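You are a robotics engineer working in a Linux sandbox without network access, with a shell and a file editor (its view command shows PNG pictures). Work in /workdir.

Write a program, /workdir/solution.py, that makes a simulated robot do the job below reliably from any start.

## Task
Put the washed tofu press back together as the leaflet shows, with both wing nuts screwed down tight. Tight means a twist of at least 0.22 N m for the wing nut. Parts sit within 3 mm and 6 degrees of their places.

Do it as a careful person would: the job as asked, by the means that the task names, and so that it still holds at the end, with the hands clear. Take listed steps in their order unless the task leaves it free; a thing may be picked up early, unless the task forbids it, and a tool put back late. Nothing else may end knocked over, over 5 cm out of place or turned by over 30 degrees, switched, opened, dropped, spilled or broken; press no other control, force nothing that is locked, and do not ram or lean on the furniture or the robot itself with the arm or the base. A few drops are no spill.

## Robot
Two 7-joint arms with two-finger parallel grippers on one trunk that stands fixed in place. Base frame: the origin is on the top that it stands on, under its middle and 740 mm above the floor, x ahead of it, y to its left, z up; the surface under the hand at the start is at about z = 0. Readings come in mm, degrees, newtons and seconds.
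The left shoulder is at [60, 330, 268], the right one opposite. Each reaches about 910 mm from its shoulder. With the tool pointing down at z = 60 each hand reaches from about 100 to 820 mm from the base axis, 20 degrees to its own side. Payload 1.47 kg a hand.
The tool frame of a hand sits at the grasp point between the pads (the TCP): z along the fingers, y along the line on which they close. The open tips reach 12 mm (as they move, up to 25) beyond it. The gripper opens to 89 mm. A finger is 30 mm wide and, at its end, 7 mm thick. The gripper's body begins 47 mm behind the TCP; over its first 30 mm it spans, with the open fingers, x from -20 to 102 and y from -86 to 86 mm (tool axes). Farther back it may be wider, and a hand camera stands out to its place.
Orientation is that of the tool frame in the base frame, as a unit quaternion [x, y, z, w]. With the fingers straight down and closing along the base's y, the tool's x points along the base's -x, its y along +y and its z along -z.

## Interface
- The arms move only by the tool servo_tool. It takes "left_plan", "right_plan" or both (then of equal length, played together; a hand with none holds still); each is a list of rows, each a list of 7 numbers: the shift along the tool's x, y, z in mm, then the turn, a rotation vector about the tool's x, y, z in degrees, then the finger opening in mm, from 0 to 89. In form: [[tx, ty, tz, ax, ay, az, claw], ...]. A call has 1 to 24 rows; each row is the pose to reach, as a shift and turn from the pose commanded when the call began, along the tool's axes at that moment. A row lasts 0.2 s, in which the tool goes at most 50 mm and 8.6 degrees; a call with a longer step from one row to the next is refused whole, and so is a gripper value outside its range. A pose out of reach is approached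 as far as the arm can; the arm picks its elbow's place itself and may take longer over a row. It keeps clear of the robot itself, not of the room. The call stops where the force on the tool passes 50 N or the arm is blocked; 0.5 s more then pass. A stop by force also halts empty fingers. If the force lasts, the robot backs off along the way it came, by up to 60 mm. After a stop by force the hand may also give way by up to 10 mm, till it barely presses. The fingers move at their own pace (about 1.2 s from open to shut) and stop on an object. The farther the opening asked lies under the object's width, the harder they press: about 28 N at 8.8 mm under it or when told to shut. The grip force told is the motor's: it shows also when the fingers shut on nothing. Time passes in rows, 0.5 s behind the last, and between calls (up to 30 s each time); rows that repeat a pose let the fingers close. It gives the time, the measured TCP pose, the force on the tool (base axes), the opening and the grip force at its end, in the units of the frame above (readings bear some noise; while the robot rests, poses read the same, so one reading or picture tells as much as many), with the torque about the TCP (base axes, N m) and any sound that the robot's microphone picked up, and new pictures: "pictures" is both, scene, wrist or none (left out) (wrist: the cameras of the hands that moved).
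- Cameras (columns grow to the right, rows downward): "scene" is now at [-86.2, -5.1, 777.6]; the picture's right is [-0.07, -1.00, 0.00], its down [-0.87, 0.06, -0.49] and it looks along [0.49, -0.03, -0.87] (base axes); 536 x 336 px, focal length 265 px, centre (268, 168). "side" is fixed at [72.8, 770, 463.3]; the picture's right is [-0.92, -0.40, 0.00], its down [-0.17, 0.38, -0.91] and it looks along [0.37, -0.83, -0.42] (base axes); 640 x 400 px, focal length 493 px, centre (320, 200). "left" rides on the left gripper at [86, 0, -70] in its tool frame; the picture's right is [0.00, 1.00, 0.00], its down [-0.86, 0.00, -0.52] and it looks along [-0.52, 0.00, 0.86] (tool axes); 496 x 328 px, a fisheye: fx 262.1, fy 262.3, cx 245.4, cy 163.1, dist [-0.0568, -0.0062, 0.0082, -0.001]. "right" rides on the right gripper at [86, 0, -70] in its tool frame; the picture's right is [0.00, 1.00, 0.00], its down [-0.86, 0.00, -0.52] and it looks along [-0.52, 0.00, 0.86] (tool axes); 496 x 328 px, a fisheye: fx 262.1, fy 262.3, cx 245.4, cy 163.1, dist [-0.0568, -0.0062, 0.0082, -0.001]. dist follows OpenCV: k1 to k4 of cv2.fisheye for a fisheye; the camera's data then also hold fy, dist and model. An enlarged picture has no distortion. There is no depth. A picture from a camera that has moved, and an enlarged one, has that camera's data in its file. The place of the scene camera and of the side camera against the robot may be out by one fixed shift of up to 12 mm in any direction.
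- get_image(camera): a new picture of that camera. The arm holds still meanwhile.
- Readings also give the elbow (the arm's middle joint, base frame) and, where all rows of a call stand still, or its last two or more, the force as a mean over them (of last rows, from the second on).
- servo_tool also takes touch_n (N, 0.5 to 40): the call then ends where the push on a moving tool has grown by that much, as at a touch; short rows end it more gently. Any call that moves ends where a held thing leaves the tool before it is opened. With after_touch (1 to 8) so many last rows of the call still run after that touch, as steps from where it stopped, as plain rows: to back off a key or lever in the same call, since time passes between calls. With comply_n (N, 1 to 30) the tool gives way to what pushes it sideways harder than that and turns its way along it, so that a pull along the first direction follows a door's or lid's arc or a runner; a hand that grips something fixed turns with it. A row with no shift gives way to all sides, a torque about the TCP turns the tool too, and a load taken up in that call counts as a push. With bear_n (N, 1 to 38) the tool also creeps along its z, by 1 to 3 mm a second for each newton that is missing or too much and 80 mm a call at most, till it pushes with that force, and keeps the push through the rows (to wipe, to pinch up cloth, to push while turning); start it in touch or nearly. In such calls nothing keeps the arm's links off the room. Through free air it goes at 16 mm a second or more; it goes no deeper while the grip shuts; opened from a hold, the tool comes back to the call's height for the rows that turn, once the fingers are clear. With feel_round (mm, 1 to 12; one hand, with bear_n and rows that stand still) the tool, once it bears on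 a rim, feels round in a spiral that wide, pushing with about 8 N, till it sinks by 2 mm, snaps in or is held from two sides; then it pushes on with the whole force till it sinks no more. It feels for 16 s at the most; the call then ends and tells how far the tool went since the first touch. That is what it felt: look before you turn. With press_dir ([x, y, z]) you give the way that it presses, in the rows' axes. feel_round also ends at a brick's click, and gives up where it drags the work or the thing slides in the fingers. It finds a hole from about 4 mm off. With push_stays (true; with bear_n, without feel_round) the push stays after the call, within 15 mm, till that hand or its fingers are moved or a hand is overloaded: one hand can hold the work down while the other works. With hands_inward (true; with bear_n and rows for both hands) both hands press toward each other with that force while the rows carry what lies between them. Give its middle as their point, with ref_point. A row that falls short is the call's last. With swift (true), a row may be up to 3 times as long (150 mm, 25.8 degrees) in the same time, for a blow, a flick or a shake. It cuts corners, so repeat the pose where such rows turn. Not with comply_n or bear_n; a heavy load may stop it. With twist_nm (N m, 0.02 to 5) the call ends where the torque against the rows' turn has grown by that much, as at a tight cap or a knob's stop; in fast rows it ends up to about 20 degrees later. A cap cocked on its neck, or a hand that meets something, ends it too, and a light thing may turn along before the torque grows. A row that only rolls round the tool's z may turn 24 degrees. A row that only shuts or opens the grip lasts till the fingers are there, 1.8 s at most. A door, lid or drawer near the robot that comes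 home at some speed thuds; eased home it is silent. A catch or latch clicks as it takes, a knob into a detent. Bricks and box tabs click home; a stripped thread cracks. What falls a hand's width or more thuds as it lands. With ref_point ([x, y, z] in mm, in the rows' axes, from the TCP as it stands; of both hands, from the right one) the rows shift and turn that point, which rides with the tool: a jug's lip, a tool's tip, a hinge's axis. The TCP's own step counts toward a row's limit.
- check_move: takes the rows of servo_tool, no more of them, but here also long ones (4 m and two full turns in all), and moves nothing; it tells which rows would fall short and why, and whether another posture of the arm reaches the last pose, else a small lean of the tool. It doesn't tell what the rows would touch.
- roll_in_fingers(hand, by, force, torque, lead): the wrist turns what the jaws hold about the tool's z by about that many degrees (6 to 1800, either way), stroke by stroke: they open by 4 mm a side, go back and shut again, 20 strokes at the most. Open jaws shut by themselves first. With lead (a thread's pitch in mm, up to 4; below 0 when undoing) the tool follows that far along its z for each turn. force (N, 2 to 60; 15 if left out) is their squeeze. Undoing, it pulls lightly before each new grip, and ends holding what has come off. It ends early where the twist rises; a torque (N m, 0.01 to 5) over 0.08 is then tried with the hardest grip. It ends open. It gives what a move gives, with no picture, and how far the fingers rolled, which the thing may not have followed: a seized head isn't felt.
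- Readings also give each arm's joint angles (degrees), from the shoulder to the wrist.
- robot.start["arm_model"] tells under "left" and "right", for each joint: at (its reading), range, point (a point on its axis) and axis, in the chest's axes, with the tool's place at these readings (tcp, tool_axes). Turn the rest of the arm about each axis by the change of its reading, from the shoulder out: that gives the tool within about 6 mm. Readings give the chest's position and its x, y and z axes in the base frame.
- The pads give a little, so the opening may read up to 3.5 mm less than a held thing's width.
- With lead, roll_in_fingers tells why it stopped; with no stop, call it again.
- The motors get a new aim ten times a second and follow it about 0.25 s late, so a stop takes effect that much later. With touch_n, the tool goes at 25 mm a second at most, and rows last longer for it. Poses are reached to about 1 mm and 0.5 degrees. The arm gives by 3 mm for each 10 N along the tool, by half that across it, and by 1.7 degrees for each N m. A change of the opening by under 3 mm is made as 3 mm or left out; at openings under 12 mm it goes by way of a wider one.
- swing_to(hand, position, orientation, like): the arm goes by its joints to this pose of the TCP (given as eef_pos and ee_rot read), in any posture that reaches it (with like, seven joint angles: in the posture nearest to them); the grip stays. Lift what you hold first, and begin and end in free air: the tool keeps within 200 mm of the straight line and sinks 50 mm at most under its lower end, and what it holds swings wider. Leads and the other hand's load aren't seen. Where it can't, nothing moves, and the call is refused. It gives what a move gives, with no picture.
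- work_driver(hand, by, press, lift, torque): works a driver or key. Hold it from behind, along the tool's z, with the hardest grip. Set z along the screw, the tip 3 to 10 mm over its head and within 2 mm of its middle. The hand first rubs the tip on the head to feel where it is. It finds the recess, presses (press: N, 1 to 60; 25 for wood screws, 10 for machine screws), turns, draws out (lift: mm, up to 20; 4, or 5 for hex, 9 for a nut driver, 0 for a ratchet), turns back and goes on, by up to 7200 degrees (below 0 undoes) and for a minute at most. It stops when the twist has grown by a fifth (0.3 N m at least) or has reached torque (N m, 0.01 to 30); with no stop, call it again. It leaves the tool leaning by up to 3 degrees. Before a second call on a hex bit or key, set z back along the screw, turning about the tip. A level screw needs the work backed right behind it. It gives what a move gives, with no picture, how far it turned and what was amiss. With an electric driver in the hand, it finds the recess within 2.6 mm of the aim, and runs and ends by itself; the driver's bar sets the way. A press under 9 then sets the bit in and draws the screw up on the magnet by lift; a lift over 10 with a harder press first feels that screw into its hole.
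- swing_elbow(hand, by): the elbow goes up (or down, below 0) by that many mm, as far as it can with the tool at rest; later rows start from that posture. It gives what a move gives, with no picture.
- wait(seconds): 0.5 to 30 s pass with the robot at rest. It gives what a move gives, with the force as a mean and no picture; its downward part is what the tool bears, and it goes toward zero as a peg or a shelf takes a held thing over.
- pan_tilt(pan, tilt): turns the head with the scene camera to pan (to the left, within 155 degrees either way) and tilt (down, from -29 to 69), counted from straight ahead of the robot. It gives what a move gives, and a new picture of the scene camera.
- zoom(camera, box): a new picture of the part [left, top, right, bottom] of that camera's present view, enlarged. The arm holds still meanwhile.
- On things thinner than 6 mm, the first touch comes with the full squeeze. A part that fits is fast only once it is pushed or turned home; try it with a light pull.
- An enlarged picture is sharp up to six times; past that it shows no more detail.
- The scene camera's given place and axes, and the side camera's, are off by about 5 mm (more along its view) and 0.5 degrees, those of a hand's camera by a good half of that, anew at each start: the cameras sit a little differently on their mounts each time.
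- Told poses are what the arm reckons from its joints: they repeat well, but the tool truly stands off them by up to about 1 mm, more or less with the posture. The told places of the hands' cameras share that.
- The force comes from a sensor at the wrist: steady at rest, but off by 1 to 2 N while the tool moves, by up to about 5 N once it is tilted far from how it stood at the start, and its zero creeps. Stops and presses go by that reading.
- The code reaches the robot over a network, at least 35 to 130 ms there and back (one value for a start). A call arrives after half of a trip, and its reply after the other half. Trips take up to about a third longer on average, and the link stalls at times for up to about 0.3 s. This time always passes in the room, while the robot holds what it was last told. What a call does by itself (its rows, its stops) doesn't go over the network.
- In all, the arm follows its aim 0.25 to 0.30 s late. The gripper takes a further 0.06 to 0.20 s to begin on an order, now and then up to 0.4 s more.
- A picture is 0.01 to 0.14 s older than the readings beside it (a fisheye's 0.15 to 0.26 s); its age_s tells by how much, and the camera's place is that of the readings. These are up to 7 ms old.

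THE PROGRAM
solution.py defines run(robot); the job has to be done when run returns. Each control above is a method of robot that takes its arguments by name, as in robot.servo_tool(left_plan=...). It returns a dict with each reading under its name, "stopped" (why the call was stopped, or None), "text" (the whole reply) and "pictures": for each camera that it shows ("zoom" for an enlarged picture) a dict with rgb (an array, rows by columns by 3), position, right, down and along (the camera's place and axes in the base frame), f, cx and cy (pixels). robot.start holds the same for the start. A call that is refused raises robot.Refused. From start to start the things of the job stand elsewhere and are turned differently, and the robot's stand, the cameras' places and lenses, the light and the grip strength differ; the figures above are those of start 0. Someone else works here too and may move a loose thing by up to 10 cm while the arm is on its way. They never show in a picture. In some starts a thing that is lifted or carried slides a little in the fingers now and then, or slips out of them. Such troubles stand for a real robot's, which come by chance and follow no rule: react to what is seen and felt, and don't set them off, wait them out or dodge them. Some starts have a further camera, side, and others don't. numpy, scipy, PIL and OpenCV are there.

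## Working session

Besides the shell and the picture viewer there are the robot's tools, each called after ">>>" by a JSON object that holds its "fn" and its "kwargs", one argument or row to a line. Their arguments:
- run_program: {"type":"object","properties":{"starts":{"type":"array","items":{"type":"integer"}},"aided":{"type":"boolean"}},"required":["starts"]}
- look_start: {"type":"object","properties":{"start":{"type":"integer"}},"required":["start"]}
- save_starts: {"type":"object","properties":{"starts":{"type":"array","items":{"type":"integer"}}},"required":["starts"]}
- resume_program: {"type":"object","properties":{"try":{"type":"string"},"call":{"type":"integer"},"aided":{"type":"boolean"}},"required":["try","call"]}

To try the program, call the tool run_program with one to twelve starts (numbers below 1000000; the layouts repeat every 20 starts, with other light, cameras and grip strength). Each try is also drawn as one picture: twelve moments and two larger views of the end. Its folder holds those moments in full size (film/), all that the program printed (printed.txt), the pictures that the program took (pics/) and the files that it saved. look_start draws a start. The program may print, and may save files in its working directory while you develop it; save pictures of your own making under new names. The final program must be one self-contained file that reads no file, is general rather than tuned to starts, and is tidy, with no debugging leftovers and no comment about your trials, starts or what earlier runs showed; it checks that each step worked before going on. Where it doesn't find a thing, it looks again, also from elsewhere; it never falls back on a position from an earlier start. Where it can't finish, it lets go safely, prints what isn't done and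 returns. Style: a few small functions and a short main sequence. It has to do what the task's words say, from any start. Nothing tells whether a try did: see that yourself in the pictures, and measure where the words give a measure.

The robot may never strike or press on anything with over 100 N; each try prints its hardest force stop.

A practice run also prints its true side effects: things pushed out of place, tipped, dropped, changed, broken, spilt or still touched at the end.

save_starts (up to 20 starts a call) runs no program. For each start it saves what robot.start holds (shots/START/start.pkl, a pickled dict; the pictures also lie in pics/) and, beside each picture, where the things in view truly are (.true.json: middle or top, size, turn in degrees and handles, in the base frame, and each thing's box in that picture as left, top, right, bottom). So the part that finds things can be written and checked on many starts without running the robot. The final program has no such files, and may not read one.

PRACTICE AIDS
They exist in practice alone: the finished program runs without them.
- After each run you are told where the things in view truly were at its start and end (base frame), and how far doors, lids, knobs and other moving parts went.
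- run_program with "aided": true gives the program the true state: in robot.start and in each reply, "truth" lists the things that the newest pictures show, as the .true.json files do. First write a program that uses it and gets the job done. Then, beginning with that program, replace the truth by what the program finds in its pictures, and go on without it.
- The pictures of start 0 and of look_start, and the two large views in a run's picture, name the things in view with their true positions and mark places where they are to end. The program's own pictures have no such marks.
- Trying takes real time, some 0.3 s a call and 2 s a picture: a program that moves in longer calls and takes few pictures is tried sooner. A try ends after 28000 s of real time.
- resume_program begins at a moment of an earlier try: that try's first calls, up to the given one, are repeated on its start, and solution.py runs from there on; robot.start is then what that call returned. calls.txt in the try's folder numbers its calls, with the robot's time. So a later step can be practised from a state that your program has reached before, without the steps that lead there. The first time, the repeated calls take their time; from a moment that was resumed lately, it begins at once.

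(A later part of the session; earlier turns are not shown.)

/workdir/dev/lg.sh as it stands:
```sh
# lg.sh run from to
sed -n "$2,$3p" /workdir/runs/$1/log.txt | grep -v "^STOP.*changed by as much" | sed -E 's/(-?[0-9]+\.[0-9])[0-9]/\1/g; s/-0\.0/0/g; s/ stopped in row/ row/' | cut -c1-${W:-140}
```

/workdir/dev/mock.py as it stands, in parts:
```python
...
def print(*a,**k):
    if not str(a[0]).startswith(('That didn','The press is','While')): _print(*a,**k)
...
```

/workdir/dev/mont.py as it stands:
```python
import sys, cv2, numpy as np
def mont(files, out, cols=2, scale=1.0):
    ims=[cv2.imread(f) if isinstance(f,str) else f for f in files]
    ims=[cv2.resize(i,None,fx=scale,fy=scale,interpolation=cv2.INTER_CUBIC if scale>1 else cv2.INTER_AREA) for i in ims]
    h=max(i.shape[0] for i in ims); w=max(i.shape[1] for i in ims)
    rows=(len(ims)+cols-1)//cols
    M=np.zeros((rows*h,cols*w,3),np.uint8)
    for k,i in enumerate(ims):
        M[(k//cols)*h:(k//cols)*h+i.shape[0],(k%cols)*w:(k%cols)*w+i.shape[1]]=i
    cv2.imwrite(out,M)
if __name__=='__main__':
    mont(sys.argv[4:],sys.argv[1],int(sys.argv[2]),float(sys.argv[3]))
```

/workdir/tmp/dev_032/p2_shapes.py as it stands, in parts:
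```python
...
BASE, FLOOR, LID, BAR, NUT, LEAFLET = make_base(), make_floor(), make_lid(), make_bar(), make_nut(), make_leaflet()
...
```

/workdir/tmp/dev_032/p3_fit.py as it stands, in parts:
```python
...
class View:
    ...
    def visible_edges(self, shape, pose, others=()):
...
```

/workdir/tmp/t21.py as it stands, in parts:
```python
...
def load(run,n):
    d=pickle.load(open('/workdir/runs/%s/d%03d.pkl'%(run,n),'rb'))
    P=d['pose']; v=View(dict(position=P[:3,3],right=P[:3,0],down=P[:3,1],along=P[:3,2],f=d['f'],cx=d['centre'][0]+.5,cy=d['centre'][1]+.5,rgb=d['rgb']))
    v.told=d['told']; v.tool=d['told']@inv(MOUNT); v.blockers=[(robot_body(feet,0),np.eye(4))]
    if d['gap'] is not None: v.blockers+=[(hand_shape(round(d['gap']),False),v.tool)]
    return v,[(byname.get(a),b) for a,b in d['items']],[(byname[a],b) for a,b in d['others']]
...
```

>>> {"fn": "run_program", "kwargs": {
  "starts": [40,42,62,44,45,46,47,48,50,52,55,57]
}}

```text
start 40: the program ran to its end; ended at 1419 s after 1057 calls; force stops 0; side effects: none; picture: runs/032_start40/film.png
truly, at the start (base frame, mm): tofu press base middle [351.0, -34.0, 68.0], turned 34.0 degrees; slotted floor middle [187.0, 252.0, 11.0], turned 85.0 degrees; long side wall middle [363.0, 275.0, 38.0], turned -92.0 degrees; short end wall middle [292.0, -261.0, 36.0], turned 0.0 degrees; long side wall middle [443.0, 272.0, 38.0], turned -92.0 degrees; short end wall middle [292.0, -326.0, 36.0], turned 0.0 degrees; pressing lid middle [382.0, -452.0, 41.0], turned -103.0 degrees; cross bar middle [484.0, -462.0, 20.0], turned 77.0 degrees; wing nut middle [172.0, 116.0, 9.0], turned 171.0 degrees; wing nut middle [246.0, -458.0, 17.0], turned 178.0 degrees; first tofu press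 board middle [348.0, 276.0, 9.0], turned -92.0 degrees; tofu press leaflet middle [622.0, -40.0, 133.0], turned -90.0 degrees; second tofu press board middle [357.0, -357.0, 9.0], turned -90.0 degrees
truly, at the end (base frame, mm): tofu press base middle [351.0, -36.0, 68.0], turned 34.0 degrees; slotted floor middle [351.0, -36.0, 30.0], turned -146.0 degrees; long side wall middle [371.0, -66.0, 49.0], turned -146.0 degrees; short end wall middle [288.0, -78.0, 52.0], turned -56.0 degrees; long side wall middle [330.0, -5.0, 49.0], turned -146.0 degrees; short end wall middle [414.0, 7.0, 52.0], turned 124.0 degrees; pressing lid middle [351.0, -35.0, 69.0], turned -146.0 degrees; cross bar middle [352.0, -36.0, 110.0], turned 34.0 degrees; wing nut middle [264.0, -94.0, 129.0], turned 132.0 degrees; wing nut middle [437.0, 22.0, 129.0], turned 144.0 degrees
That didn't work: the right arm has no free way.
The press is together and both wing nuts are tight.

start 42: the program ran to its end; ended at 1617 s after 1203 calls; force stops 0; side effects: none; picture: runs/032_start42/film.png
truly, at the start (base frame, mm): tofu press base middle [297.0, -13.0, 68.0], turned 158.0 degrees; slotted floor middle [246.0, 369.0, 19.0], turned -98.0 degrees; long side wall middle [338.0, 267.0, 38.0], turned -87.0 degrees; short end wall middle [220.0, -220.0, 36.0], turned 13.0 degrees; long side wall middle [418.0, 271.0, 38.0], turned -87.0 degrees; short end wall middle [234.0, -284.0, 36.0], turned 13.0 degrees; pressing lid middle [342.0, -368.0, 41.0], turned 113.0 degrees; cross bar middle [413.0, -274.0, 24.0], turned -77.0 degrees; wing nut middle [57.0, 227.0, 9.0], turned -156.0 degrees; wing nut middle [226.0, -350.0, 17.0], turned -30.0 degrees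; first tofu press board middle [323.0, 266.0, 9.0], turned -87.0 degrees; tofu press leaflet middle [585.0, 10.0, 133.0], turned -90.0 degrees; second tofu press board middle [304.0, -298.0, 9.0], turned -77.0 degrees
truly, at the end (base frame, mm): tofu press base middle [297.0, -13.0, 68.0], turned 158.0 degrees; slotted floor middle [297.0, -13.0, 30.0], turned 158.0 degrees; long side wall middle [310.0, 21.0, 49.0], turned -22.0 degrees; short end wall middle [367.0, -42.0, 52.0], turned 68.0 degrees; long side wall middle [283.0, -48.0, 49.0], turned -22.0 degrees; short end wall middle [226.0, 15.0, 52.0], turned 68.0 degrees; pressing lid middle [297.0, -13.0, 69.0], turned 158.0 degrees; cross bar middle [298.0, -13.0, 110.0], turned -22.0 degrees; wing nut middle [200.0, 25.0, 129.0], turned 64.0 degrees; wing nut middle [393.0, -52.0, 129.0], turned -106.0 degrees
That didn't work: the wing nut slipped out.
That didn't work: the wing nut slipped out.
That didn't work: the wing nut slipped out.
The press is together and both wing nuts are tight.

start 62: the program ran to its end; ended at 1436 s after 1100 calls; force stops 0; side effects: none; picture: runs/032_start62/film.png
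truly, at the start (base frame, mm): tofu press base middle [297.0, -13.0, 68.0], turned 158.0 degrees; slotted floor middle [246.0, 369.0, 19.0], turned -98.0 degrees; long side wall middle [338.0, 267.0, 38.0], turned -87.0 degrees; short end wall middle [220.0, -220.0, 36.0], turned 13.0 degrees; long side wall middle [418.0, 271.0, 38.0], turned -87.0 degrees; short end wall middle [234.0, -284.0, 36.0], turned 13.0 degrees; pressing lid middle [342.0, -368.0, 41.0], turned 113.0 degrees; cross bar middle [413.0, -274.0, 24.0], turned -77.0 degrees; wing nut middle [57.0, 227.0, 9.0], turned -156.0 degrees; wing nut middle [226.0, -350.0, 17.0], turned -30.0 degrees; tofu press leaflet middle [585.0, 10.0, 133.0], turned -90.0 degrees; first tofu press board middle [323.0, 266.0, 9.0], turned -87.0 degrees; second tofu press board middle [304.0, -298.0, 9.0], turned -77.0 degrees
truly, at the end (base frame, mm): tofu press base middle [294.0, -15.0, 68.0], turned 157.0 degrees; slotted floor middle [294.0, -15.0, 30.0], turned 156.0 degrees; long side wall middle [310.0, 19.0, 49.0], turned -24.0 degrees; short end wall middle [365.0, -45.0, 52.0], turned 67.0 degrees; long side wall middle [280.0, -49.0, 49.0], turned -24.0 degrees; short end wall middle [225.0, 16.0, 52.0], turned 66.0 degrees; pressing lid middle [294.0, -14.0, 69.0], turned 156.0 degrees; cross bar middle [295.0, -14.0, 110.0], turned -24.0 degrees; wing nut middle [199.0, 27.0, 129.0], turned -112.0 degrees; wing nut middle [390.0, -56.0, 129.0], turned 74.0 degrees
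The press is together and both wing nuts are tight.

start 44: the program ran to its end; ended at 1316 s after 1024 calls; force stops 0; side effects: none; picture: runs/032_start44/film.png
truly, at the start (base frame, mm): tofu press base middle [246.0, 120.0, 68.0], turned -3.0 degrees; slotted floor middle [172.0, 516.0, 17.0], turned -175.0 degrees; long side wall middle [326.0, 417.0, 38.0], turned -89.0 degrees; short end wall middle [213.0, -127.0, 36.0], turned 12.0 degrees; long side wall middle [406.0, 418.0, 38.0], turned -89.0 degrees; short end wall middle [226.0, -191.0, 36.0], turned 12.0 degrees; pressing lid middle [302.0, -236.0, 41.0], turned 20.0 degrees; cross bar middle [405.0, -185.0, 24.0], turned -78.0 degrees; wing nut middle [192.0, 292.0, 17.0], turned 78.0 degrees; wing nut middle [238.0, -325.0, 17.0], turned 58.0 degrees; tofu press leaflet middle [582.0, 116.0, 133.0], turned -92.0 degrees; first tofu press board middle [311.0, 416.0, 9.0], turned -89.0 degrees; second tofu press board middle [296.0, -207.0, 9.0], turned -78.0 degrees
truly, at the end (base frame, mm): tofu press base middle [258.0, 144.0, 68.0], turned 13.0 degrees; slotted floor middle [258.0, 143.0, 30.0], turned -167.0 degrees; long side wall middle [250.0, 180.0, 49.0], turned -167.0 degrees; short end wall middle [332.0, 161.0, 52.0], turned -77.0 degrees; long side wall middle [266.0, 108.0, 49.0], turned -167.0 degrees; short end wall middle [184.0, 127.0, 52.0], turned -77.0 degrees; pressing lid middle [259.0, 144.0, 69.0], turned 13.0 degrees; cross bar middle [258.0, 145.0, 110.0], turned 13.0 degrees; wing nut middle [359.0, 167.0, 129.0], turned 65.0 degrees; wing nut middle [156.0, 120.0, 129.0], turned 15.0 degrees
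That didn't work: the base was not where it had been.
That didn't work: the wing nut slipped out.
The press is together and both wing nuts are tight.

start 45: the program ran to its end; ended at 1374 s after 1047 calls; force stops 0; side effects: none; picture: runs/032_start45/film.png
truly, at the start (base frame, mm): tofu press base middle [269.0, 76.0, 68.0], turned 173.0 degrees; slotted floor middle [269.0, 491.0, 16.0], turned -91.0 degrees; long side wall middle [385.0, 360.0, 38.0], turned -87.0 degrees; short end wall middle [240.0, -192.0, 36.0], turned 13.0 degrees; long side wall middle [465.0, 365.0, 38.0], turned -87.0 degrees; short end wall middle [254.0, -256.0, 36.0], turned 13.0 degrees; pressing lid middle [378.0, -352.0, 41.0], turned 90.0 degrees; cross bar middle [434.0, -245.0, 24.0], turned -77.0 degrees; wing nut middle [79.0, 231.0, 9.0], turned -3.0 degrees; wing nut middle [248.0, -336.0, 17.0], turned -172.0 degrees; tofu press leaflet middle [634.0, 30.0, 133.0], turned -90.0 degrees; first tofu press board middle [370.0, 359.0, 9.0], turned -87.0 degrees
truly, at the end (base frame, mm): tofu press base middle [268.0, 76.0, 68.0], turned 174.0 degrees; slotted floor middle [269.0, 76.0, 30.0], turned 174.0 degrees; long side wall middle [272.0, 113.0, 49.0], turned -6.0 degrees; short end wall middle [343.0, 68.0, 52.0], turned 84.0 degrees; long side wall middle [264.0, 40.0, 49.0], turned 174.0 degrees; short end wall middle [192.0, 85.0, 52.0], turned -96.0 degrees; pressing lid middle [269.0, 77.0, 69.0], turned 174.0 degrees; cross bar middle [269.0, 77.0, 110.0], turned -6.0 degrees; wing nut middle [371.0, 65.0, 129.0], turned 42.0 degrees; wing nut middle [165.0, 87.0, 129.0], turned 171.0 degrees
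The press is together and both wing nuts are tight.

start 46: the program ran to its end; ended at 1460 s after 1098 calls; force stops 0; side effects: none; picture: runs/032_start46/film.png
truly, at the start (base frame, mm): tofu press base middle [277.0, 52.0, 68.0], turned 156.0 degrees; slotted floor middle [223.0, 389.0, 17.0], turned 43.0 degrees; long side wall middle [368.0, 348.0, 38.0], turned -93.0 degrees; short end wall middle [281.0, -126.0, 36.0], turned -3.0 degrees; long side wall middle [448.0, 343.0, 38.0], turned -93.0 degrees; short end wall middle [277.0, -191.0, 36.0], turned -3.0 degrees; pressing lid middle [353.0, -346.0, 41.0], turned -101.0 degrees; cross bar middle [452.0, -232.0, 24.0], turned -93.0 degrees; wing nut middle [174.0, 276.0, 9.0], turned -161.0 degrees; wing nut middle [241.0, -335.0, 17.0], turned -145.0 degrees; first tofu press board middle [353.0, 349.0, 9.0], turned -93.0 degrees; tofu press leaflet middle [623.0, 61.0, 133.0], turned -90.0 degrees; second tofu press board middle [340.0, -225.0, 9.0], turned -93.0 degrees
truly, at the end (base frame, mm): tofu press base middle [280.0, 55.0, 68.0], turned 158.0 degrees; slotted floor middle [280.0, 55.0, 30.0], turned -22.0 degrees; long side wall middle [293.0, 90.0, 49.0], turned -22.0 degrees; short end wall middle [350.0, 27.0, 52.0], turned 68.0 degrees; long side wall middle [266.0, 21.0, 49.0], turned 158.0 degrees; short end wall middle [209.0, 83.0, 52.0], turned -112.0 degrees; pressing lid middle [281.0, 56.0, 69.0], turned -22.0 degrees; cross bar middle [279.0, 56.0, 110.0], turned -22.0 degrees; wing nut middle [377.0, 17.0, 129.0], turned 40.0 degrees; wing nut middle [183.0, 94.0, 129.0], turned -4.0 degrees
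The press is together and both wing nuts are tight.

start 47: the program ran to its end; ended at 1475 s after 1069 calls; force stops 0; side effects: none; picture: runs/032_start47/film.png
truly, at the start (base frame, mm): tofu press base middle [359.0, -56.0, 68.0], turned -1.0 degrees; slotted floor middle [271.0, 262.0, 21.0], turned -93.0 degrees; long side wall middle [339.0, 220.0, 38.0], turned -99.0 degrees; short end wall middle [275.0, -239.0, 36.0], turned 4.0 degrees; long side wall middle [418.0, 208.0, 38.0], turned -99.0 degrees; short end wall middle [279.0, -303.0, 36.0], turned 4.0 degrees; pressing lid middle [390.0, -381.0, 41.0], turned -86.0 degrees; cross bar middle [458.0, -321.0, 24.0], turned -86.0 degrees; wing nut middle [91.0, 145.0, 9.0], turned 155.0 degrees; wing nut middle [255.0, -431.0, 17.0], turned -91.0 degrees; tofu press leaflet middle [620.0, -40.0, 133.0], turned -90.0 degrees; second tofu press board middle [346.0, -329.0, 9.0], turned -86.0 degrees; first tofu press board middle [324.0, 223.0, 9.0], turned -99.0 degrees
truly, at the end (base frame, mm): tofu press base middle [353.0, -55.0, 68.0], turned -1.0 degrees; slotted floor middle [353.0, -55.0, 30.0], turned -1.0 degrees; long side wall middle [353.0, -92.0, 49.0], turned 179.0 degrees; short end wall middle [430.0, -55.0, 52.0], turned -91.0 degrees; long side wall middle [354.0, -18.0, 49.0], turned 179.0 degrees; short end wall middle [277.0, -54.0, 52.0], turned 89.0 degrees; pressing lid middle [355.0, -54.0, 69.0], turned 179.0 degrees; cross bar middle [353.0, -54.0, 110.0], turned 179.0 degrees; wing nut middle [457.0, -56.0, 129.0], turned -11.0 degrees; wing nut middle [249.0, -53.0, 129.0], turned 49.0 degrees
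The press is together and both wing nuts are tight.

start 48: the program ran to its end; ended at 1785 s after 1308 calls; force stops 0; side effects: none; picture: runs/032_start48/film.png
truly, at the start (base frame, mm): tofu press base middle [270.0, 38.0, 68.0], turned 165.0 degrees; slotted floor middle [285.0, 273.0, 23.0], turned -116.0 degrees; long side wall middle [371.0, 326.0, 38.0], turned -85.0 degrees; short end wall middle [289.0, -154.0, 36.0], turned 2.0 degrees; long side wall middle [451.0, 332.0, 38.0], turned -85.0 degrees; short end wall middle [292.0, -219.0, 36.0], turned 2.0 degrees; pressing lid middle [406.0, -230.0, 41.0], turned 93.0 degrees; cross bar middle [477.0, -234.0, 24.0], turned 91.0 degrees; wing nut middle [209.0, 431.0, 17.0], turned -86.0 degrees; wing nut middle [302.0, -265.0, 17.0], turned -33.0 degrees; tofu press leaflet middle [626.0, 60.0, 133.0], turned -90.0 degrees; first tofu press board middle [356.0, 324.0, 9.0], turned -85.0 degrees; second tofu press board middle [358.0, -246.0, 9.0], turned -88.0 degrees
truly, at the end (base frame, mm): tofu press base middle [269.0, 37.0, 68.0], turned 165.0 degrees; slotted floor middle [269.0, 38.0, 30.0], turned 165.0 degrees; long side wall middle [279.0, 73.0, 49.0], turned -16.0 degrees; short end wall middle [342.0, 17.0, 52.0], turned 75.0 degrees; long side wall middle [259.0, 2.0, 49.0], turned 165.0 degrees; short end wall middle [196.0, 58.0, 52.0], turned -105.0 degrees; pressing lid middle [270.0, 38.0, 69.0], turned 164.0 degrees; cross bar middle [269.0, 38.0, 110.0], turned 165.0 degrees; wing nut middle [169.0, 65.0, 129.0], turned 163.0 degrees; wing nut middle [370.0, 10.0, 129.0], turned -61.0 degrees
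That didn't work: the slotted floor slipped out.
That didn't work: the long wall slipped out.
That didn't work: the wing nut slipped out.
That didn't work: the wing nut slipped out.
The press is together and both wing nuts are tight.

start 50: the program ran to its end; ended at 1317 s after 1015 calls; force stops 0; side effects: none; picture: runs/032_start50/film.png
truly, at the start (base frame, mm): tofu press base middle [308.0, 66.0, 68.0], turned -119.0 degrees; slotted floor middle [207.0, 443.0, 22.0], turned 27.0 degrees; long side wall middle [324.0, 364.0, 38.0], turned -88.0 degrees; short end wall middle [244.0, -167.0, 36.0], turned -12.0 degrees; long side wall middle [404.0, 367.0, 38.0], turned -88.0 degrees; short end wall middle [230.0, -230.0, 36.0], turned -12.0 degrees; pressing lid middle [314.0, -336.0, 41.0], turned -102.0 degrees; cross bar middle [397.0, -297.0, 24.0], turned -102.0 degrees; wing nut middle [254.0, 290.0, 17.0], turned -45.0 degrees; wing nut middle [199.0, -274.0, 17.0], turned -159.0 degrees; tofu press leaflet middle [576.0, 80.0, 133.0], turned -92.0 degrees; first tofu press board middle [309.0, 364.0, 9.0], turned -88.0 degrees
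truly, at the end (base frame, mm): tofu press base middle [306.0, 67.0, 68.0], turned -119.0 degrees; slotted floor middle [307.0, 66.0, 30.0], turned -119.0 degrees; long side wall middle [339.0, 49.0, 49.0], turned 61.0 degrees; short end wall middle [269.0, 1.0, 52.0], turned 151.0 degrees; long side wall middle [275.0, 85.0, 49.0], turned -119.0 degrees; short end wall middle [344.0, 133.0, 52.0], turned -29.0 degrees; pressing lid middle [307.0, 66.0, 69.0], turned 61.0 degrees; cross bar middle [305.0, 67.0, 110.0], turned -119.0 degrees; wing nut middle [357.0, 157.0, 129.0], turned -115.0 degrees; wing nut middle [255.0, -24.0, 129.0], turned -145.0 degrees
The press is together and both wing nuts are tight.

start 52: the program ran to its end; ended at 693 s after 672 calls; force stops 0; side effects: none; picture: runs/032_start52/film.png
truly, at the start (base frame, mm): tofu press base middle [388.0, -44.0, 68.0], turned -87.0 degrees; slotted floor middle [272.0, 392.0, 16.0], turned -107.0 degrees; long side wall middle [383.0, 254.0, 38.0], turned -91.0 degrees; short end wall middle [276.0, -257.0, 36.0], turned 1.0 degrees; long side wall middle [463.0, 253.0, 38.0], turned -91.0 degrees; short end wall middle [278.0, -322.0, 36.0], turned 1.0 degrees; pressing lid middle [385.0, -404.0, 41.0], turned -89.0 degrees; cross bar middle [455.0, -347.0, 24.0], turned -89.0 degrees; wing nut middle [163.0, 175.0, 9.0], turned 179.0 degrees; wing nut middle [246.0, -473.0, 17.0], turned -43.0 degrees; first tofu press board middle [368.0, 254.0, 9.0], turned -91.0 degrees; tofu press leaflet middle [635.0, -40.0, 133.0], turned -90.0 degrees; second tofu press board middle [343.0, -350.0, 9.0], turned -89.0 degrees
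truly, at the end (base frame, mm): tofu press base middle [388.0, -44.0, 68.0], turned -87.0 degrees; slotted floor middle [272.0, -258.0, 69.0], turned -32.0 degrees; long side wall middle [383.0, 254.0, 38.0], turned -91.0 degrees; short end wall middle [276.0, -257.0, 36.0], turned 1.0 degrees; long side wall middle [463.0, 253.0, 38.0], turned -91.0 degrees; short end wall middle [278.0, -322.0, 36.0], turned 1.0 degrees; pressing lid middle [385.0, -404.0, 41.0], turned -89.0 degrees; cross bar middle [455.0, -347.0, 24.0], turned -89.0 degrees; wing nut middle [163.0, 175.0, 9.0], turned 179.0 degrees; wing nut middle [244.0, -470.0, 17.0], turned -43.0 degrees
That didn't work: the base has been moved.
That didn't work: the base has been moved.
That didn't work: the base has been moved.
That didn't work: the base has been moved.
That didn't work: the base has been moved.
That didn't work: the base has been moved.
That didn't work: the base has been moved.
That didn't work: the base has been moved.
That didn't work: the base has been moved.
That didn't work: the base has been moved.
That didn't work: the base has been moved.
That didn't work: the base has been moved.
Not done: the base has been moved. The wing nuts are not tight. Not in place: long wall, long wall, short wall, short wall, lid, cross bar, slotted floor, wing nut, wing nut.

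start 55: the program ran to its end; ended at 1453 s after 1051 calls; force stops 0; side effects: none; picture: runs/032_start55/film.png
truly, at the start (base frame, mm): tofu press base middle [345.0, 108.0, 68.0], turned -161.0 degrees; slotted floor middle [224.0, 529.0, 16.0], turned 172.0 degrees; long side wall middle [372.0, 435.0, 38.0], turned -101.0 degrees; short end wall middle [279.0, -110.0, 36.0], turned -7.0 degrees; long side wall middle [450.0, 419.0, 38.0], turned -101.0 degrees; short end wall middle [271.0, -175.0, 36.0], turned -7.0 degrees; pressing lid middle [365.0, -272.0, 41.0], turned -97.0 degrees; cross bar middle [443.0, -226.0, 24.0], turned -97.0 degrees; wing nut middle [166.0, 322.0, 9.0], turned 28.0 degrees; wing nut middle [252.0, -287.0, 17.0], turned 151.0 degrees; tofu press leaflet middle [604.0, 39.0, 133.0], turned -90.0 degrees; first tofu press board middle [357.0, 438.0, 9.0], turned -101.0 degrees; second tofu press board middle [332.0, -212.0, 9.0], turned -97.0 degrees
truly, at the end (base frame, mm): tofu press base middle [343.0, 108.0, 68.0], turned -161.0 degrees; slotted floor middle [343.0, 107.0, 30.0], turned -161.0 degrees; long side wall middle [331.0, 143.0, 49.0], turned -161.0 degrees; short end wall middle [271.0, 83.0, 52.0], turned 109.0 degrees; long side wall middle [355.0, 73.0, 49.0], turned -161.0 degrees; short end wall middle [415.0, 132.0, 52.0], turned -71.0 degrees; pressing lid middle [344.0, 107.0, 69.0], turned -161.0 degrees; cross bar middle [343.0, 108.0, 110.0], turned -161.0 degrees; wing nut middle [442.0, 142.0, 129.0], turned -109.0 degrees; wing nut middle [245.0, 74.0, 129.0], turned 149.0 degrees
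That didn't work: the wing nut slipped out.
The press is together and both wing nuts are tight.

start 57: the program ran to its end; ended at 1462 s after 1138 calls; force stops 0; side effects: none; picture: runs/032_start57/film.png
truly, at the start (base frame, mm): tofu press base middle [285.0, -41.0, 68.0], turned -138.0 degrees; slotted floor middle [277.0, 310.0, 22.0], turned -91.0 degrees; long side wall middle [376.0, 268.0, 38.0], turned -91.0 degrees; short end wall middle [300.0, -264.0, 36.0], turned -5.0 degrees; long side wall middle [456.0, 266.0, 38.0], turned -91.0 degrees; short end wall middle [295.0, -329.0, 36.0], turned -5.0 degrees; pressing lid middle [385.0, -456.0, 41.0], turned -83.0 degrees; cross bar middle [468.0, -374.0, 24.0], turned -95.0 degrees; wing nut middle [225.0, 372.0, 17.0], turned 94.0 degrees; wing nut middle [266.0, -418.0, 17.0], turned -49.0 degrees; first tofu press board middle [361.0, 268.0, 9.0], turned -91.0 degrees; tofu press leaflet middle [631.0, -23.0, 133.0], turned -91.0 degrees; second tofu press board middle [357.0, -364.0, 9.0], turned -95.0 degrees
truly, at the end (base frame, mm): tofu press base middle [280.0, -43.0, 68.0], turned -136.0 degrees; slotted floor middle [280.0, -44.0, 30.0], turned -136.0 degrees; long side wall middle [305.0, -70.0, 49.0], turned -136.0 degrees; short end wall middle [224.0, -96.0, 52.0], turned -46.0 degrees; long side wall middle [254.0, -17.0, 49.0], turned -136.0 degrees; short end wall middle [334.0, 9.0, 52.0], turned 134.0 degrees; pressing lid middle [279.0, -45.0, 69.0], turned 44.0 degrees; cross bar middle [281.0, -43.0, 110.0], turned -136.0 degrees; wing nut middle [355.0, 29.0, 129.0], turned -141.0 degrees; wing nut middle [205.0, -116.0, 129.0], turned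 -92.0 degrees
That didn't work: the lid slipped out.
That didn't work: the lid slipped out.
The press is together and both wing nuts are tight.
```

```bash
cd /workdir; W=120 bash dev/lg.sh 032_start52 1 75 | grep -v "^locate\|^sharpen"
```

```text
#1 pick_out
#2 cal 0.9
#3 cal 0.9
#4 cal 0.8
#5 cal 0.7
calibrated left [-0.9 3.3 6.5 0.0 -0.2 0.0 2.2 -0.5 -0.4] 69.5
#6 cal 0.9
#7 cal 0.9
#8 cal 0.9
#9 cal 0.9
calibrated right [2.9 -0.3 -2.7 0.0 0.0 0.1 -0.5 -1.6 0] 16.6
head 0.8 [2.1 1.7 -2.7]
#10 pick_out
board 0.9 [367 253 -2.3] -90.5
board 0.9 [347 -352 -1.7] -88.2
#11 pick_out
#12 pick_out
plan slotted floor left 12.1 [24 0.0 23 0.0 180 0.0] [35 -48 -82 168 -62 49 -93] False
#13 refind slotted floor 0.9 [0.6 -0.2 0.0 0.0 0.0 -0.1]
plan slotted floor left 11.8 [24 0.0 23 0.0 180 0.0] [35 -48 -82 168 -62 49 -93] False
down None [-0.2 0.8 0.4]
grip 58.0 [0.8 -0.5 0.2]
#14 hold 0.8 [-0.6 0.0 -0.4 0.0 0.2 0]
#15 base 0.0 [0.0 0.0 0.0 0.0 0.0 0.0]
#16 pick_out
#17 pick_out
#18 pick_out
#19 pick_out
#20 pick_out
TROUBLE the base has been moved
#21 hold 0.8 [0 0.0 0 0.0 0 0]
#22 base 0.0 [0.0 0.0 0.0 0.0 0.0 0.0]
#23 pick_out
#24 pick_out
#25 pick_out
#26 pick_out
#27 pick_out
TROUBLE the base has been moved
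#28 hold 0.9 [0.0 0 0 0.0 0 0]
#29 base 0.0 [0.0 0.0 0.0 0.0 0.0 0]
#30 pick_out
```

```bash
cd /workdir; grep -n "^locate press" runs/032_start52/log.txt | head -6; python3 dev/mont.py tmp/m1.png 3 0.9 runs/032_start52/d014.png runs/032_start52/d015.png runs/032_start52/d022.png; cat dev/p3_fit.py
```

```text
47:locate press 0.17 [446 200 -1.37] -90.95 0.75
49:locate press 0.11 [460 -12.22 1.24] -39.96 1.23
51:locate press 0.05 [324 -103 -0.11] 116.36 0.18
53:locate press 0.13 [573 238 -0.90] 89.00 0.21
55:locate press 0.90 [387 -45 1.06] 92.55 0.15
60:locate press 0.17 [446 197 0.41] -91.00 0.29
from p1_geom import *
# ---------------------------------------------------------------- pictures and edge fitting

class View:
    """A picture without distortion, with the pose of its camera."""

    def __init__(self, picture, correction=np.eye(4), blockers=()):
        told = shift(*picture["position"])
        axes = np.array([picture["right"], picture["down"], picture["along"]]).T
        told[:3, :3] = Rotation.from_matrix(axes).as_matrix()
        self.told, self.pose = told, told @ correction
        self.f, self.centre = picture["f"], np.array([picture["cx"], picture["cy"]]) - 0.5
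        self.rgb = picture["rgb"].astype(np.float32)
        self.smooth = cv2.GaussianBlur(self.rgb, (0, 0), 0.7)
        self.blockers = list(blockers)
        self.shown = np.ones(self.rgb.shape[:2], bool)

    def project(self, points):
        local = apply(inv(self.pose), points)
        return local[..., :2] / np.maximum(local[..., 2:], 1.0) * self.f + self.centre

    def contains(self, pixels, border=3):
        inner = np.clip(pixels, border, np.array(self.shown.shape[::-1]) - 1 - border)
        return (inner == pixels).all(-1) & self.shown[inner[..., 1].astype(int), inner[..., 0].astype(int)]

    def sample(self, pixels):
        pixels = pixels.astype(np.float32)
        return cv2.remap(self.smooth, pixels[..., 0], pixels[..., 1], cv2.INTER_CUBIC,
                         borderMode=cv2.BORDER_REPLICATE)

    def blocked(self, points, others=()):
        """Which points are hidden by the hand or by the other things."""
        hidden = np.zeros(len(points), bool)
        for shape, pose in self.blockers + list(others):
            back = inv(pose)
            hidden |= shape.hides(apply(back, self.pose[:3, 3]), apply(back, points), 1.0)
        return hidden

    def visible_edges(self, shape, pose, others=()):
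        eye = apply(inv(pose), self.pose[:3, 3])
        points, ways = shape.edges_from(eye)
        keep = self.contains(self.project(apply(pose, points)))
        keep &= np.abs((unit(points - eye) * ways).sum(1)) < 0.96
        points, ways = points[keep], ways[keep]
        keep = ~shape.hides(eye, points, -0.08) & ~self.blocked(apply(pose, points), others)
        return points[keep], ways[keep]

    def slopes(self, points, ways, reach):
        """How sharply the colour changes across each edge point, in steps of half a pixel to either side."""
        pixels = self.project(points)
        along = unit(self.project(points + 0.1 * ways) - pixels)
        normals = along[:, ::-1] * (1, -1)
        steps = np.arange(-np.ceil(reach) - 1.5, np.ceil(reach) + 1.6, 0.5)
        line = pixels[:, None] + steps[:, None] * normals[:, None]
        profile = sum(self.sample(line + side * along[:, None]) for side in (-1.5, 0, 1.5)) / 3
        slope = norm(profile[:, 2:] - profile[:, :-2], axis=2) / (profile[:, 1:-1].mean(2) + 100) * 100
        return pixels, normals, steps[1:-1], slope

    def match_edges(self, points, ways, reach):
        """For each edge point: its pixel, its normal, and the offset and strength of the edge found along that."""
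        pixels, normals, steps, slope = self.slopes(points, ways, reach)
        before, here, after = slope[:, :-2], slope[:, 1:-1], slope[:, 2:]
        places = steps[1:-1] + 0.25 * np.clip((after - before) / np.maximum(2 * here - before - after, 1e-6), -1, 1)
        merit = ((here >= before) & (here > after)) * np.minimum(here, 30) * np.exp(-2 * (places / reach) ** 2)
        best = np.arange(len(points)), merit.argmax(1)
        return pixels, normals, places[best], here[best] * (merit[best] > 0)

    def sensitivity(self, pose, points, pixels, normals):
        """Pixels that each edge point moves along its normal for each mm and degree of the pose."""
        moved = [self.project(apply(pose @ twist(0.05 * step), points)) for step in np.eye(6)]
        return np.stack([((m - pixels) * normals).sum(1) / 0.05 for m in moved], 1)

    def scale_at(self, points):
        return self.f / np.median(apply(inv(self.pose), points)[:, 2])


def search(shape, guess, view, spread, others=()):
    """The pose within about twice the spread of the guess whose edges meet the most contrast."""
    points, ways = view.visible_edges(shape, guess, others)
    if len(points) < 12:
        return guess
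    random = np.random.default_rng(0)
    chosen = random.permutation(len(points))[:250]
    points, ways = points[chosen], ways[chosen]
    world, turned = apply(guess, points), ways @ guess[:3, :3].T
    rows = view.sensitivity(guess, points, *view.slopes(world, turned, 1)[:2]) * spread
    reach = float(np.clip(2.5 * np.percentile(norm(rows, axis=1), 90), 3, 80))
    _, _, steps, slope = view.slopes(world, turned, reach)
    contrast = np.clip((slope - 1.5) / 9, 0, 1).astype(np.float32) ** 0.7
    tries, width = random.normal(size=(3000, 6)), reach / 6
    for _ in range(6):
        size = 2 * int(width) + 1
        soft = cv2.blur(cv2.dilate(contrast, np.ones((1, size))), (size, 1))
        soft -= soft.mean(1, keepdims=True)
        columns = np.clip(np.round((tries @ rows.T - steps[0]) * 2), 0, len(steps) - 1).astype(int)
        score = soft[np.arange(len(points)), columns].mean(1) - 0.004 * (tries ** 2).sum(1)
        best = tries[np.argsort(-score)[:25]]
        width *= 0.6
        wander = np.linalg.cholesky(inv(rows.T @ rows / len(rows) / max(width, 0.5) ** 2 + 4 * np.eye(6)))
        tries = np.vstack([best, np.repeat(best, 40, 0) + 0.6 * random.normal(size=(1000, 6)) @ wander.T])
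    return guess @ twist(best[0] * spread)


def fit(shape, guess, views, spread, others=()):
    """Finds a pose near the guess from the edges in the views, of which the first should be the widest.

    spread tells how far the guess may be out along and about the shape's axes.
    Gives the pose, the share of its edges that were found (the direction with the fewest counts for half), and the
    information that the edges held.
    """
    spread = np.array(spread, float)
    prior = np.diag(1.0 / spread ** 2)
    pose, information = search(shape, guess, views[0], spread, others), np.zeros((6, 6))
    for stage in range(6):
        if stage % 3 == 0:
            edges = [view.visible_edges(shape, pose, others) for view in views]
        rows, offsets, weights, limits, hits, facings = [], [], [], [], [], []
        for view, (points, ways) in zip(views, edges):
            if len(points) == 0:
                continue
            scale = view.scale_at(apply(pose, points))
            width = max(2.0, 0.45 * scale) * (1 + 2 * 0.5 ** stage)
            pixels, normals, offset, strength = view.match_edges(apply(pose, points), ways @ pose[:3, :3].T, width)
            rows.append(view.sensitivity(pose, points, pixels, normals))
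            offsets.append(offset)
            weights.append(np.clip((strength - 1.5) / 6, 0, 1))
            limits.append(np.full(len(offset), width / 4))
            hits.append((strength > 3) & (np.abs(offset) < max(1.0, 0.3 * scale)))
            facings.append(normals)
        if sum(map(len, rows)) < 12:
            return guess, 0.0, information
        rows, offsets, weights, limits, hits, facings = map(np.concatenate, (rows, offsets, weights, limits, hits, facings))
        step = np.zeros(6)
        for loose in (3, 1.5, 1, 1):
            weight = weights / (1 + ((offsets - rows @ step) / (loose * limits)) ** 2) / (2 * limits) ** 2
            information = (rows.T * weight) @ rows
            step = np.linalg.solve(information + prior,
                                   rows.T @ (weight * offsets) - prior @ untwist(inv(guess) @ pose))
        pose = pose @ twist(step)
    facing = (facings @ circle((0, 0), 1, 16).T) ** 4
    return pose, (hits.mean() + (hits @ facing / (facing.sum(0) + 0.5)).min()) / 2, information
```

View /workdir/tmp/m1.png

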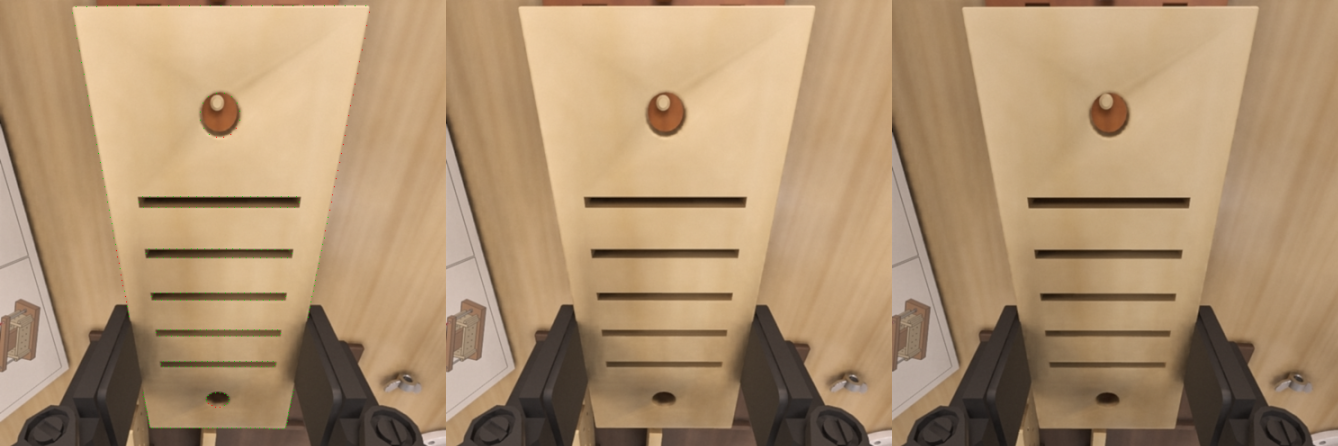

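```bash
cd /workdir; cat > tmp/t28.py <<'E'
exec(open('/workdir/tmp/t21.py').read().split("if __name__")[0])
import re,glob,os
rows=[]
for d in sorted(glob.glob('/workdir/runs/03[02]_*')):
    run=os.path.basename(d); L=open(d+'/log.txt').read().splitlines()
    for i,l in enumerate(L):
        m=re.match(r'#(\d+) base ([\d.]+)',l)
        if m:
            v,items,others=load(run,int(m.group(1)))
            n=len(v.visible_edges(BASE,items[0][1],others)[0])
            if n<130 or float(m.group(2))<0.5: rows.append((n,float(m.group(2)),run[-2:],m.group(1),'HOLD' if 'hold' in L[i-1] else '', 'SEEK' if L[i+1].startswith('locate press') else ''))
rows=[r for r in rows if not (r[2]=='52' and int(r[3])>25)]
print(len(rows))
for r in sorted(rows)[:70]: print(*r,end=' | ')
print(); print([r for r in rows if r[-1]])
E
python3 tmp/t28.py
```

```text
69
0 0.0 52 15 HOLD SEEK | 0 0.0 52 22 HOLD SEEK | 28 0.97 33 15 HOLD  | 37 0.97 43 15 HOLD  | 38 0.98 29 16 HOLD  | 39 0.98 20 20 HOLD  | 46 0.98 57 15 HOLD  | 52 0.98 45 15 HOLD  | 54 0.89 22 24 HOLD  | 55 0.98 38 15 HOLD  | 56 0.98 48 18 HOLD  | 62 0.98 40 17 HOLD  | 68 0.95 47 16 HOLD  | 74 0.5 35 42 HOLD  | 75 0.52 35 40 HOLD  | 81 0.76 31 44 HOLD  | 81 0.78 31 48 HOLD  | 81 0.85 31 46 HOLD  | 98 0.93 20 39 HOLD  | 105 0.99 26 118 HOLD  | 105 0.99 26 120 HOLD  | 105 0.99 31 94 HOLD  | 107 0.86 24 66 HOLD  | 108 0.88 26 45 HOLD  | 109 0.87 62 41 HOLD  | 109 0.97 20 41 HOLD  | 110 0.9 42 39 HOLD  | 111 0.86 45 37 HOLD  | 112 0.9 62 39 HOLD  | 114 0.88 45 41 HOLD  | 114 0.9 26 47 HOLD  | 115 0.86 24 68 HOLD  | 115 0.92 47 42 HOLD  | 116 0.86 62 37 HOLD  | 116 0.92 26 43 HOLD  | 116 0.97 55 37 HOLD  | 117 0.83 45 39 HOLD  | 118 0.93 47 44 HOLD  | 118 0.98 55 41 HOLD  | 119 0.87 46 45 HOLD  | 119 0.98 40 39 HOLD  | 120 0.86 45 35 HOLD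  | 120 0.97 29 42 HOLD  | 120 0.97 40 35 HOLD  | 120 0.98 40 41 HOLD  | 120 0.98 55 35 HOLD  | 121 0.94 47 40 HOLD  | 121 0.96 41 41 HOLD  | 122 0.97 29 40 HOLD  | 124 0.97 29 38 HOLD  | 124 0.98 40 37 HOLD  | 125 0.8 33 76 HOLD  | 125 0.98 33 45 HOLD  | 126 0.92 43 37 HOLD  | 273 0.13 29 94 HOLD SEEK | 378 0.48 39 64 HOLD  | 431 0.29 26 174  SEEK | 451 0.35 22 106   | 451 0.35 22 122   | 452 0.37 22 104   | 453 0.36 22 108   | 454 0.37 22 110   | 476 0.44 26 181   | 506 0.4 22 130 HOLD  | 506 0.42 22 128 HOLD  | 507 0.4 22 129 HOLD  | 507 0.43 22 126 HOLD  | 508 0.41 22 127 HOLD  | 509 0.42 22 125 HOLD  | 
[(431, 0.29, '26', '174', '', 'SEEK'), (273, 0.13, '29', '94', 'HOLD', 'SEEK'), (0, 0.0, '52', '15', 'HOLD', 'SEEK'), (0, 0.0, '52', '22', 'HOLD', 'SEEK')]
```

```bash
cd /workdir; grep -n -B6 -A4 "no free way" runs/032_start40/log.txt | cut -c1-150; for s in 40 42 62 44 45 46 47 48 50 55 57; do echo "== $s: $(grep -c '^nudge' runs/032_start$s/log.txt) nudges $(grep -c '^refused' runs/032_start$s/log.txt) refused $(grep -c '^felt' runs/032_start$s/log.txt) felt $(grep -c '^HEARD' runs/032_start$s/log.txt) heard; turnstops $(grep '^turn' runs/032_start$s/log.txt | grep -c stopped); steps: $(grep '^steps' runs/032_start$s/log.txt | sed -E 's/^steps [^ ]+ ([0-9]+)[^ ]* .* ([-0-9.]+) ([-0-9.]+)\]$/\1:\2,\3/' | tr '\n' ' ')"; done
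```

```text
51-SHORT right 72.91 0.33 [71 18.90 6.60 106 -2.70 55 -6.80] t: 215.6
52-left_eef_pos: [-0.5, 730.2, 239.8]
53-left_ee_rot: [0.866, 0.501, 0.0, -0.002]
54-left_force: [0.4, 0.0, -0.2]
55-left_wrist_torque: [0.0, 0.06, 0.0]
56-left_finge
57:TROUBLE the right arm has no free way
58-SHORT right 33.20 0.00 [71 18.90 6.60 106 -2.70 55 -6.80] t: 219.4
59-left_eef_pos: [-0.5, 730.2, 239.7]
60-left_ee_rot: [0.866, 0.501, 0.0, -0.002]
61-left_force: [0.4, 0.1, -0.3]
== 40: 0 nudges 1 refused 2 felt 0 heard; turnstops 0; steps: 134:0.11,0.10 25:0.17,0.17 73:0.27,0.22 25:0.38,0.45 37:0.37,0.38 25:0.44,0.59 25:0.38,0.41 
== 42: 0 nudges 0 refused 2 felt 1 heard; turnstops 0; steps: 71:0.06,0.06 51:0.23,0.21 78:0.21,0.17 25:0.35,0.44 55:0.34,0.33 25:0.41,0.45 32:0.33,0.34 
== 62: 0 nudges 0 refused 0 felt 0 heard; turnstops 0; steps: 116:0.02,0.02 56:0.18,0.18 78:0.17,0.17 25:0.38,0.43 57:0.35,0.34 24:0.34,0.41 28:0.34,0.34 
== 44: 0 nudges 0 refused 0 felt 1 heard; turnstops 1; steps: 24:0.17,0.19 47:0.17,0.17 25:0.38,0.42 51:0.39,0.40 25:0.44,0.48 26:0.34,0.49 
== 45: 0 nudges 0 refused 0 felt 0 heard; turnstops 0; steps: 111:0.07,0.11 24:0.26,0.31 41:0.17,0.20 23:0.44,0.37 59:0.40,0.35 23:0.40,0.37 25:0.40,0.45 
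== 46: 0 nudges 1 refused 2 felt 0 heard; turnstops 0; steps: 127:0.14,0.21 24:0.26,0.25 57:0.25,0.27 27:0.29,0.51 35:0.36,0.39 24:0.36,0.61 26:0.40,0.41 
== 47: 0 nudges 0 refused 0 felt 0 heard; turnstops 0; steps: 92:0.04,0.05 50:0.18,0.17 84:0.22,0.21 25:0.33,0.38 56:0.36,0.33 25:0.37,0.53 28:0.34,0.36 
== 48: 0 nudges 0 refused 0 felt 2 heard; turnstops 0; steps: 89:0.05,0.06 36:0.18,0.17 77:0.20,0.18 25:0.39,0.40 63:0.36,0.35 25:0.40,0.61 24:0.35,0.33 
== 50: 0 nudges 0 refused 2 felt 0 heard; turnstops 0; steps: 124:0.22,0.26 50:0.20,0.18 23:0.39,0.36 29:0.25,0.46 23:0.36,0.36 25:0.24,0.48 
== 55: 0 nudges 0 refused 1 felt 0 heard; turnstops 0; steps: 57:0.08,0.26 23:0.20,0.17 53:0.24,0.20 27:0.32,0.52 42:0.35,0.39 25:0.40,0.56 26:0.42,0.42 
== 57: 0 nudges 0 refused 2 felt 1 heard; turnstops 1; steps: 101:0.03,0.05 55:0.20,0.20 88:0.20,0.19 25:0.42,0.41 51:0.34,0.33 24:0.33,0.42 29:0.34,0.36 
```

```bash
cd /workdir; for s in 40 42 44 46 48 50 55 57; do echo "== $s"; grep -E "^(plan|error|lowered|felt|HEARD)" runs/032_start$s/log.txt | grep -B3 -E "^(felt|HEARD)" | grep -E "^(error|lowered|felt|HEARD)" | grep -B2 -E "^(felt|HEARD)"| sed -E 's/stopped in row//; s/-0\.00/0/g' | cut -c1-110 | grep -v "^--"; done; W=130 bash dev/lg.sh 032_start40 40 70 | grep -v "^left"
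```

```text
== 40
error [-0.12 0.06 10.60 -0.06 -0.08 0.21]
lowered -3.00  5 ( [-0.27 -0.49 4.60 -0.03 0.03 0.07]
felt ft hand): it sank and bears again, or is [1.61 0.65 -0.58 -0.29 -1.20 0.21]
error [-0.45 0.18 17.37 0.36 -0.21 0.07]
lowered -3  6 ( [-0.74 0.46 7.77 -0.27 0.03 -0.04]
felt ght hand): it sank and bears again, or i [-0.75 -1.38 -1.23 0.64 -0.51 -0.15]
== 42
error [0.19 0.29 11.49 0.06 0.10 -0.04]
lowered -3.00  5 ( [-0.12 0.81 4.89 0.06 0.10 -0.15]
felt ft hand): it sank and bears again, or is [-1.06 -0.63 -0.60 0.60 0.32 -0.04]
error [0.05 -0.21 41 -0.05 0.14 -0.02]
lowered -3  6 ( [-0.19 -0.84 33 -0.10 -0.22 0.09]
felt ght hand): it sank and bears again, or i [-5.57 -1.17 17.22 -0.67 -0.33 -1.07]
HEARD t 903.90 heard: thud
== 44
lowered -3  9 ( [-0.42 0.18 -0.22 -0.12 0.23 0.15]
HEARD t 771.20 heard: thud
== 46
error [0.11 -0.36 10.69 -0.06 -0.26 0.10]
lowered -3.00  5 ( [-0.51 0.56 5.49 0.16 0.37 0.10]
felt ft hand): it sank and bears again, or is [-0.18 -0.56 0.19 0.81 0.63 -0.05]
error [-1.29 -0.55 41 -0.17 0.10 -0.18]
lowered -3  6 ( [0.12 -0.22 33 -0.21 -0.27 0.29]
felt ght hand): it sank and bears again, or i [-3.75 0.27 -1.77 -0.39 -0.54 -0.40]
== 48
lowered -3 None [0.16 -0.21 -0.30 0.08 0.29 -0.04]
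HEARD t 670.90 heard: thud
HEARD t 770.60 heard: thud
== 50
error [0.08 0.08 41 0.02 0.24 0.02]
lowered -3  6 ( [0.60 -0.38 34 0.10 -0.07 0.02]
felt ght hand): it sank and bears again, or i [-4.16 0.18 -1.43 -0.08 0.97 0.59]
error [0.03 0.17 17.26 -0.65 0.29 -0.38]
lowered -3  6 ( [0.77 0.66 8.66 -0.65 0.29 -0.38]
felt ft hand): it sank and bears again, or is [0.35 -0.64 -0.53 -0.32 0.14 -0.39]
== 55
error [0.31 0.09 11.06 0.07 -0.28 0.21]
lowered -3.00  6 ( [0.74 -0.23 2.46 0.15 -0.53 0.21]
felt ft hand): it sank and bears again, or is [-3.21 0.23 -0.85 -0.80 1.49 0.22]
== 57
lowered 17 None [0 -0.24 17.65 -0.06 -0.26 -0.02]
HEARD t 388.40 heard: thud
error [-0.08 -0.69 49 -0.22 -0.33 0.20]
lowered -3  6 ( [-0.66 0.21 41 0.16 0.02 -0.30]
felt  [5.82 0.20 -3.61 0.09 -3.02 0.20]
error [0.67 -0.35 17.03 -0.23 -0.06 0.37]
lowered -3  5 ( [0.78 0.25 9.83 -0.34 -0.06 0.37]
felt ght hand): it sank and bears again, or i [-2.38 -5.10 -10.45 0.20 -0.38 -4.62]
swing refused [-95 -12.9 -3.3 128 -1.0 64 -38] [25 28 65 95 -26 74 -171]
swing refused [-33 7.6 29 111 -13.3 69 -104] [25 28 65 95 -26 74 -171]
swing refused [-3.2 17.3 46 103 -19.4 71 -138] [25 28 65 95 -26 74 -171]
swing refused [9.9 23 56 99 -23 73 -154] [25 28 65 95 -26 74 -171]
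refused the right arm finds no way: it found no way there; nothing moved
plan slotted floor right 30.6 [-54 -3.1 25 -171 0 0.8] [77 30 0.1 111 -0.1 39 -8.1] True
#13 refind slotted floor 0.9 [-0.5 1.7 1.8 -0.5 -0.1 0.1]
plan slotted floor right 29.8 [-54 -3.2 25 -170 0 1.0] [77 30 0.1 111 -0.1 39 -8.1] True
down None [0.3 1.1 0.1]
grip 59.2 [-0.1 -0.9 1.3]
unwind right [181 199 80] [72 25 5.6 110 -3.4 46 -6.4]
SHORT right 72.9 0.3 [71 18.9 6.6 106 -2.7 55 -6.8] t: 215.6
TROUBLE the right arm has no free way
SHORT right 33.2 0.0 [71 18.9 6.6 106 -2.7 55 -6.8] t: 219.4
#14 base 0.9 [-0.2 0.4 0.0 0.1 0.0 0]
plan slotted floor left 6.9 [-24 0.0 23 180 0.0 0.0] [76 25 0.7 121 -0.5 34 -47] False
#15 refind slotted floor 1.0 [-0.3 -0.1 -0.1 0.0 0 0.1]
plan slotted floor left 6.3 [-24 0.0 23 180 0.0 0.0] [76 25 0.7 121 -0.5 34 -47] False
down None [0.3 -0.2 -0.1]
grip 58.0 [0.2 0.4 0.4]
#16 hold 0.9 [-0.2 0.1 0 -0.1 -0.1 0.2]
```

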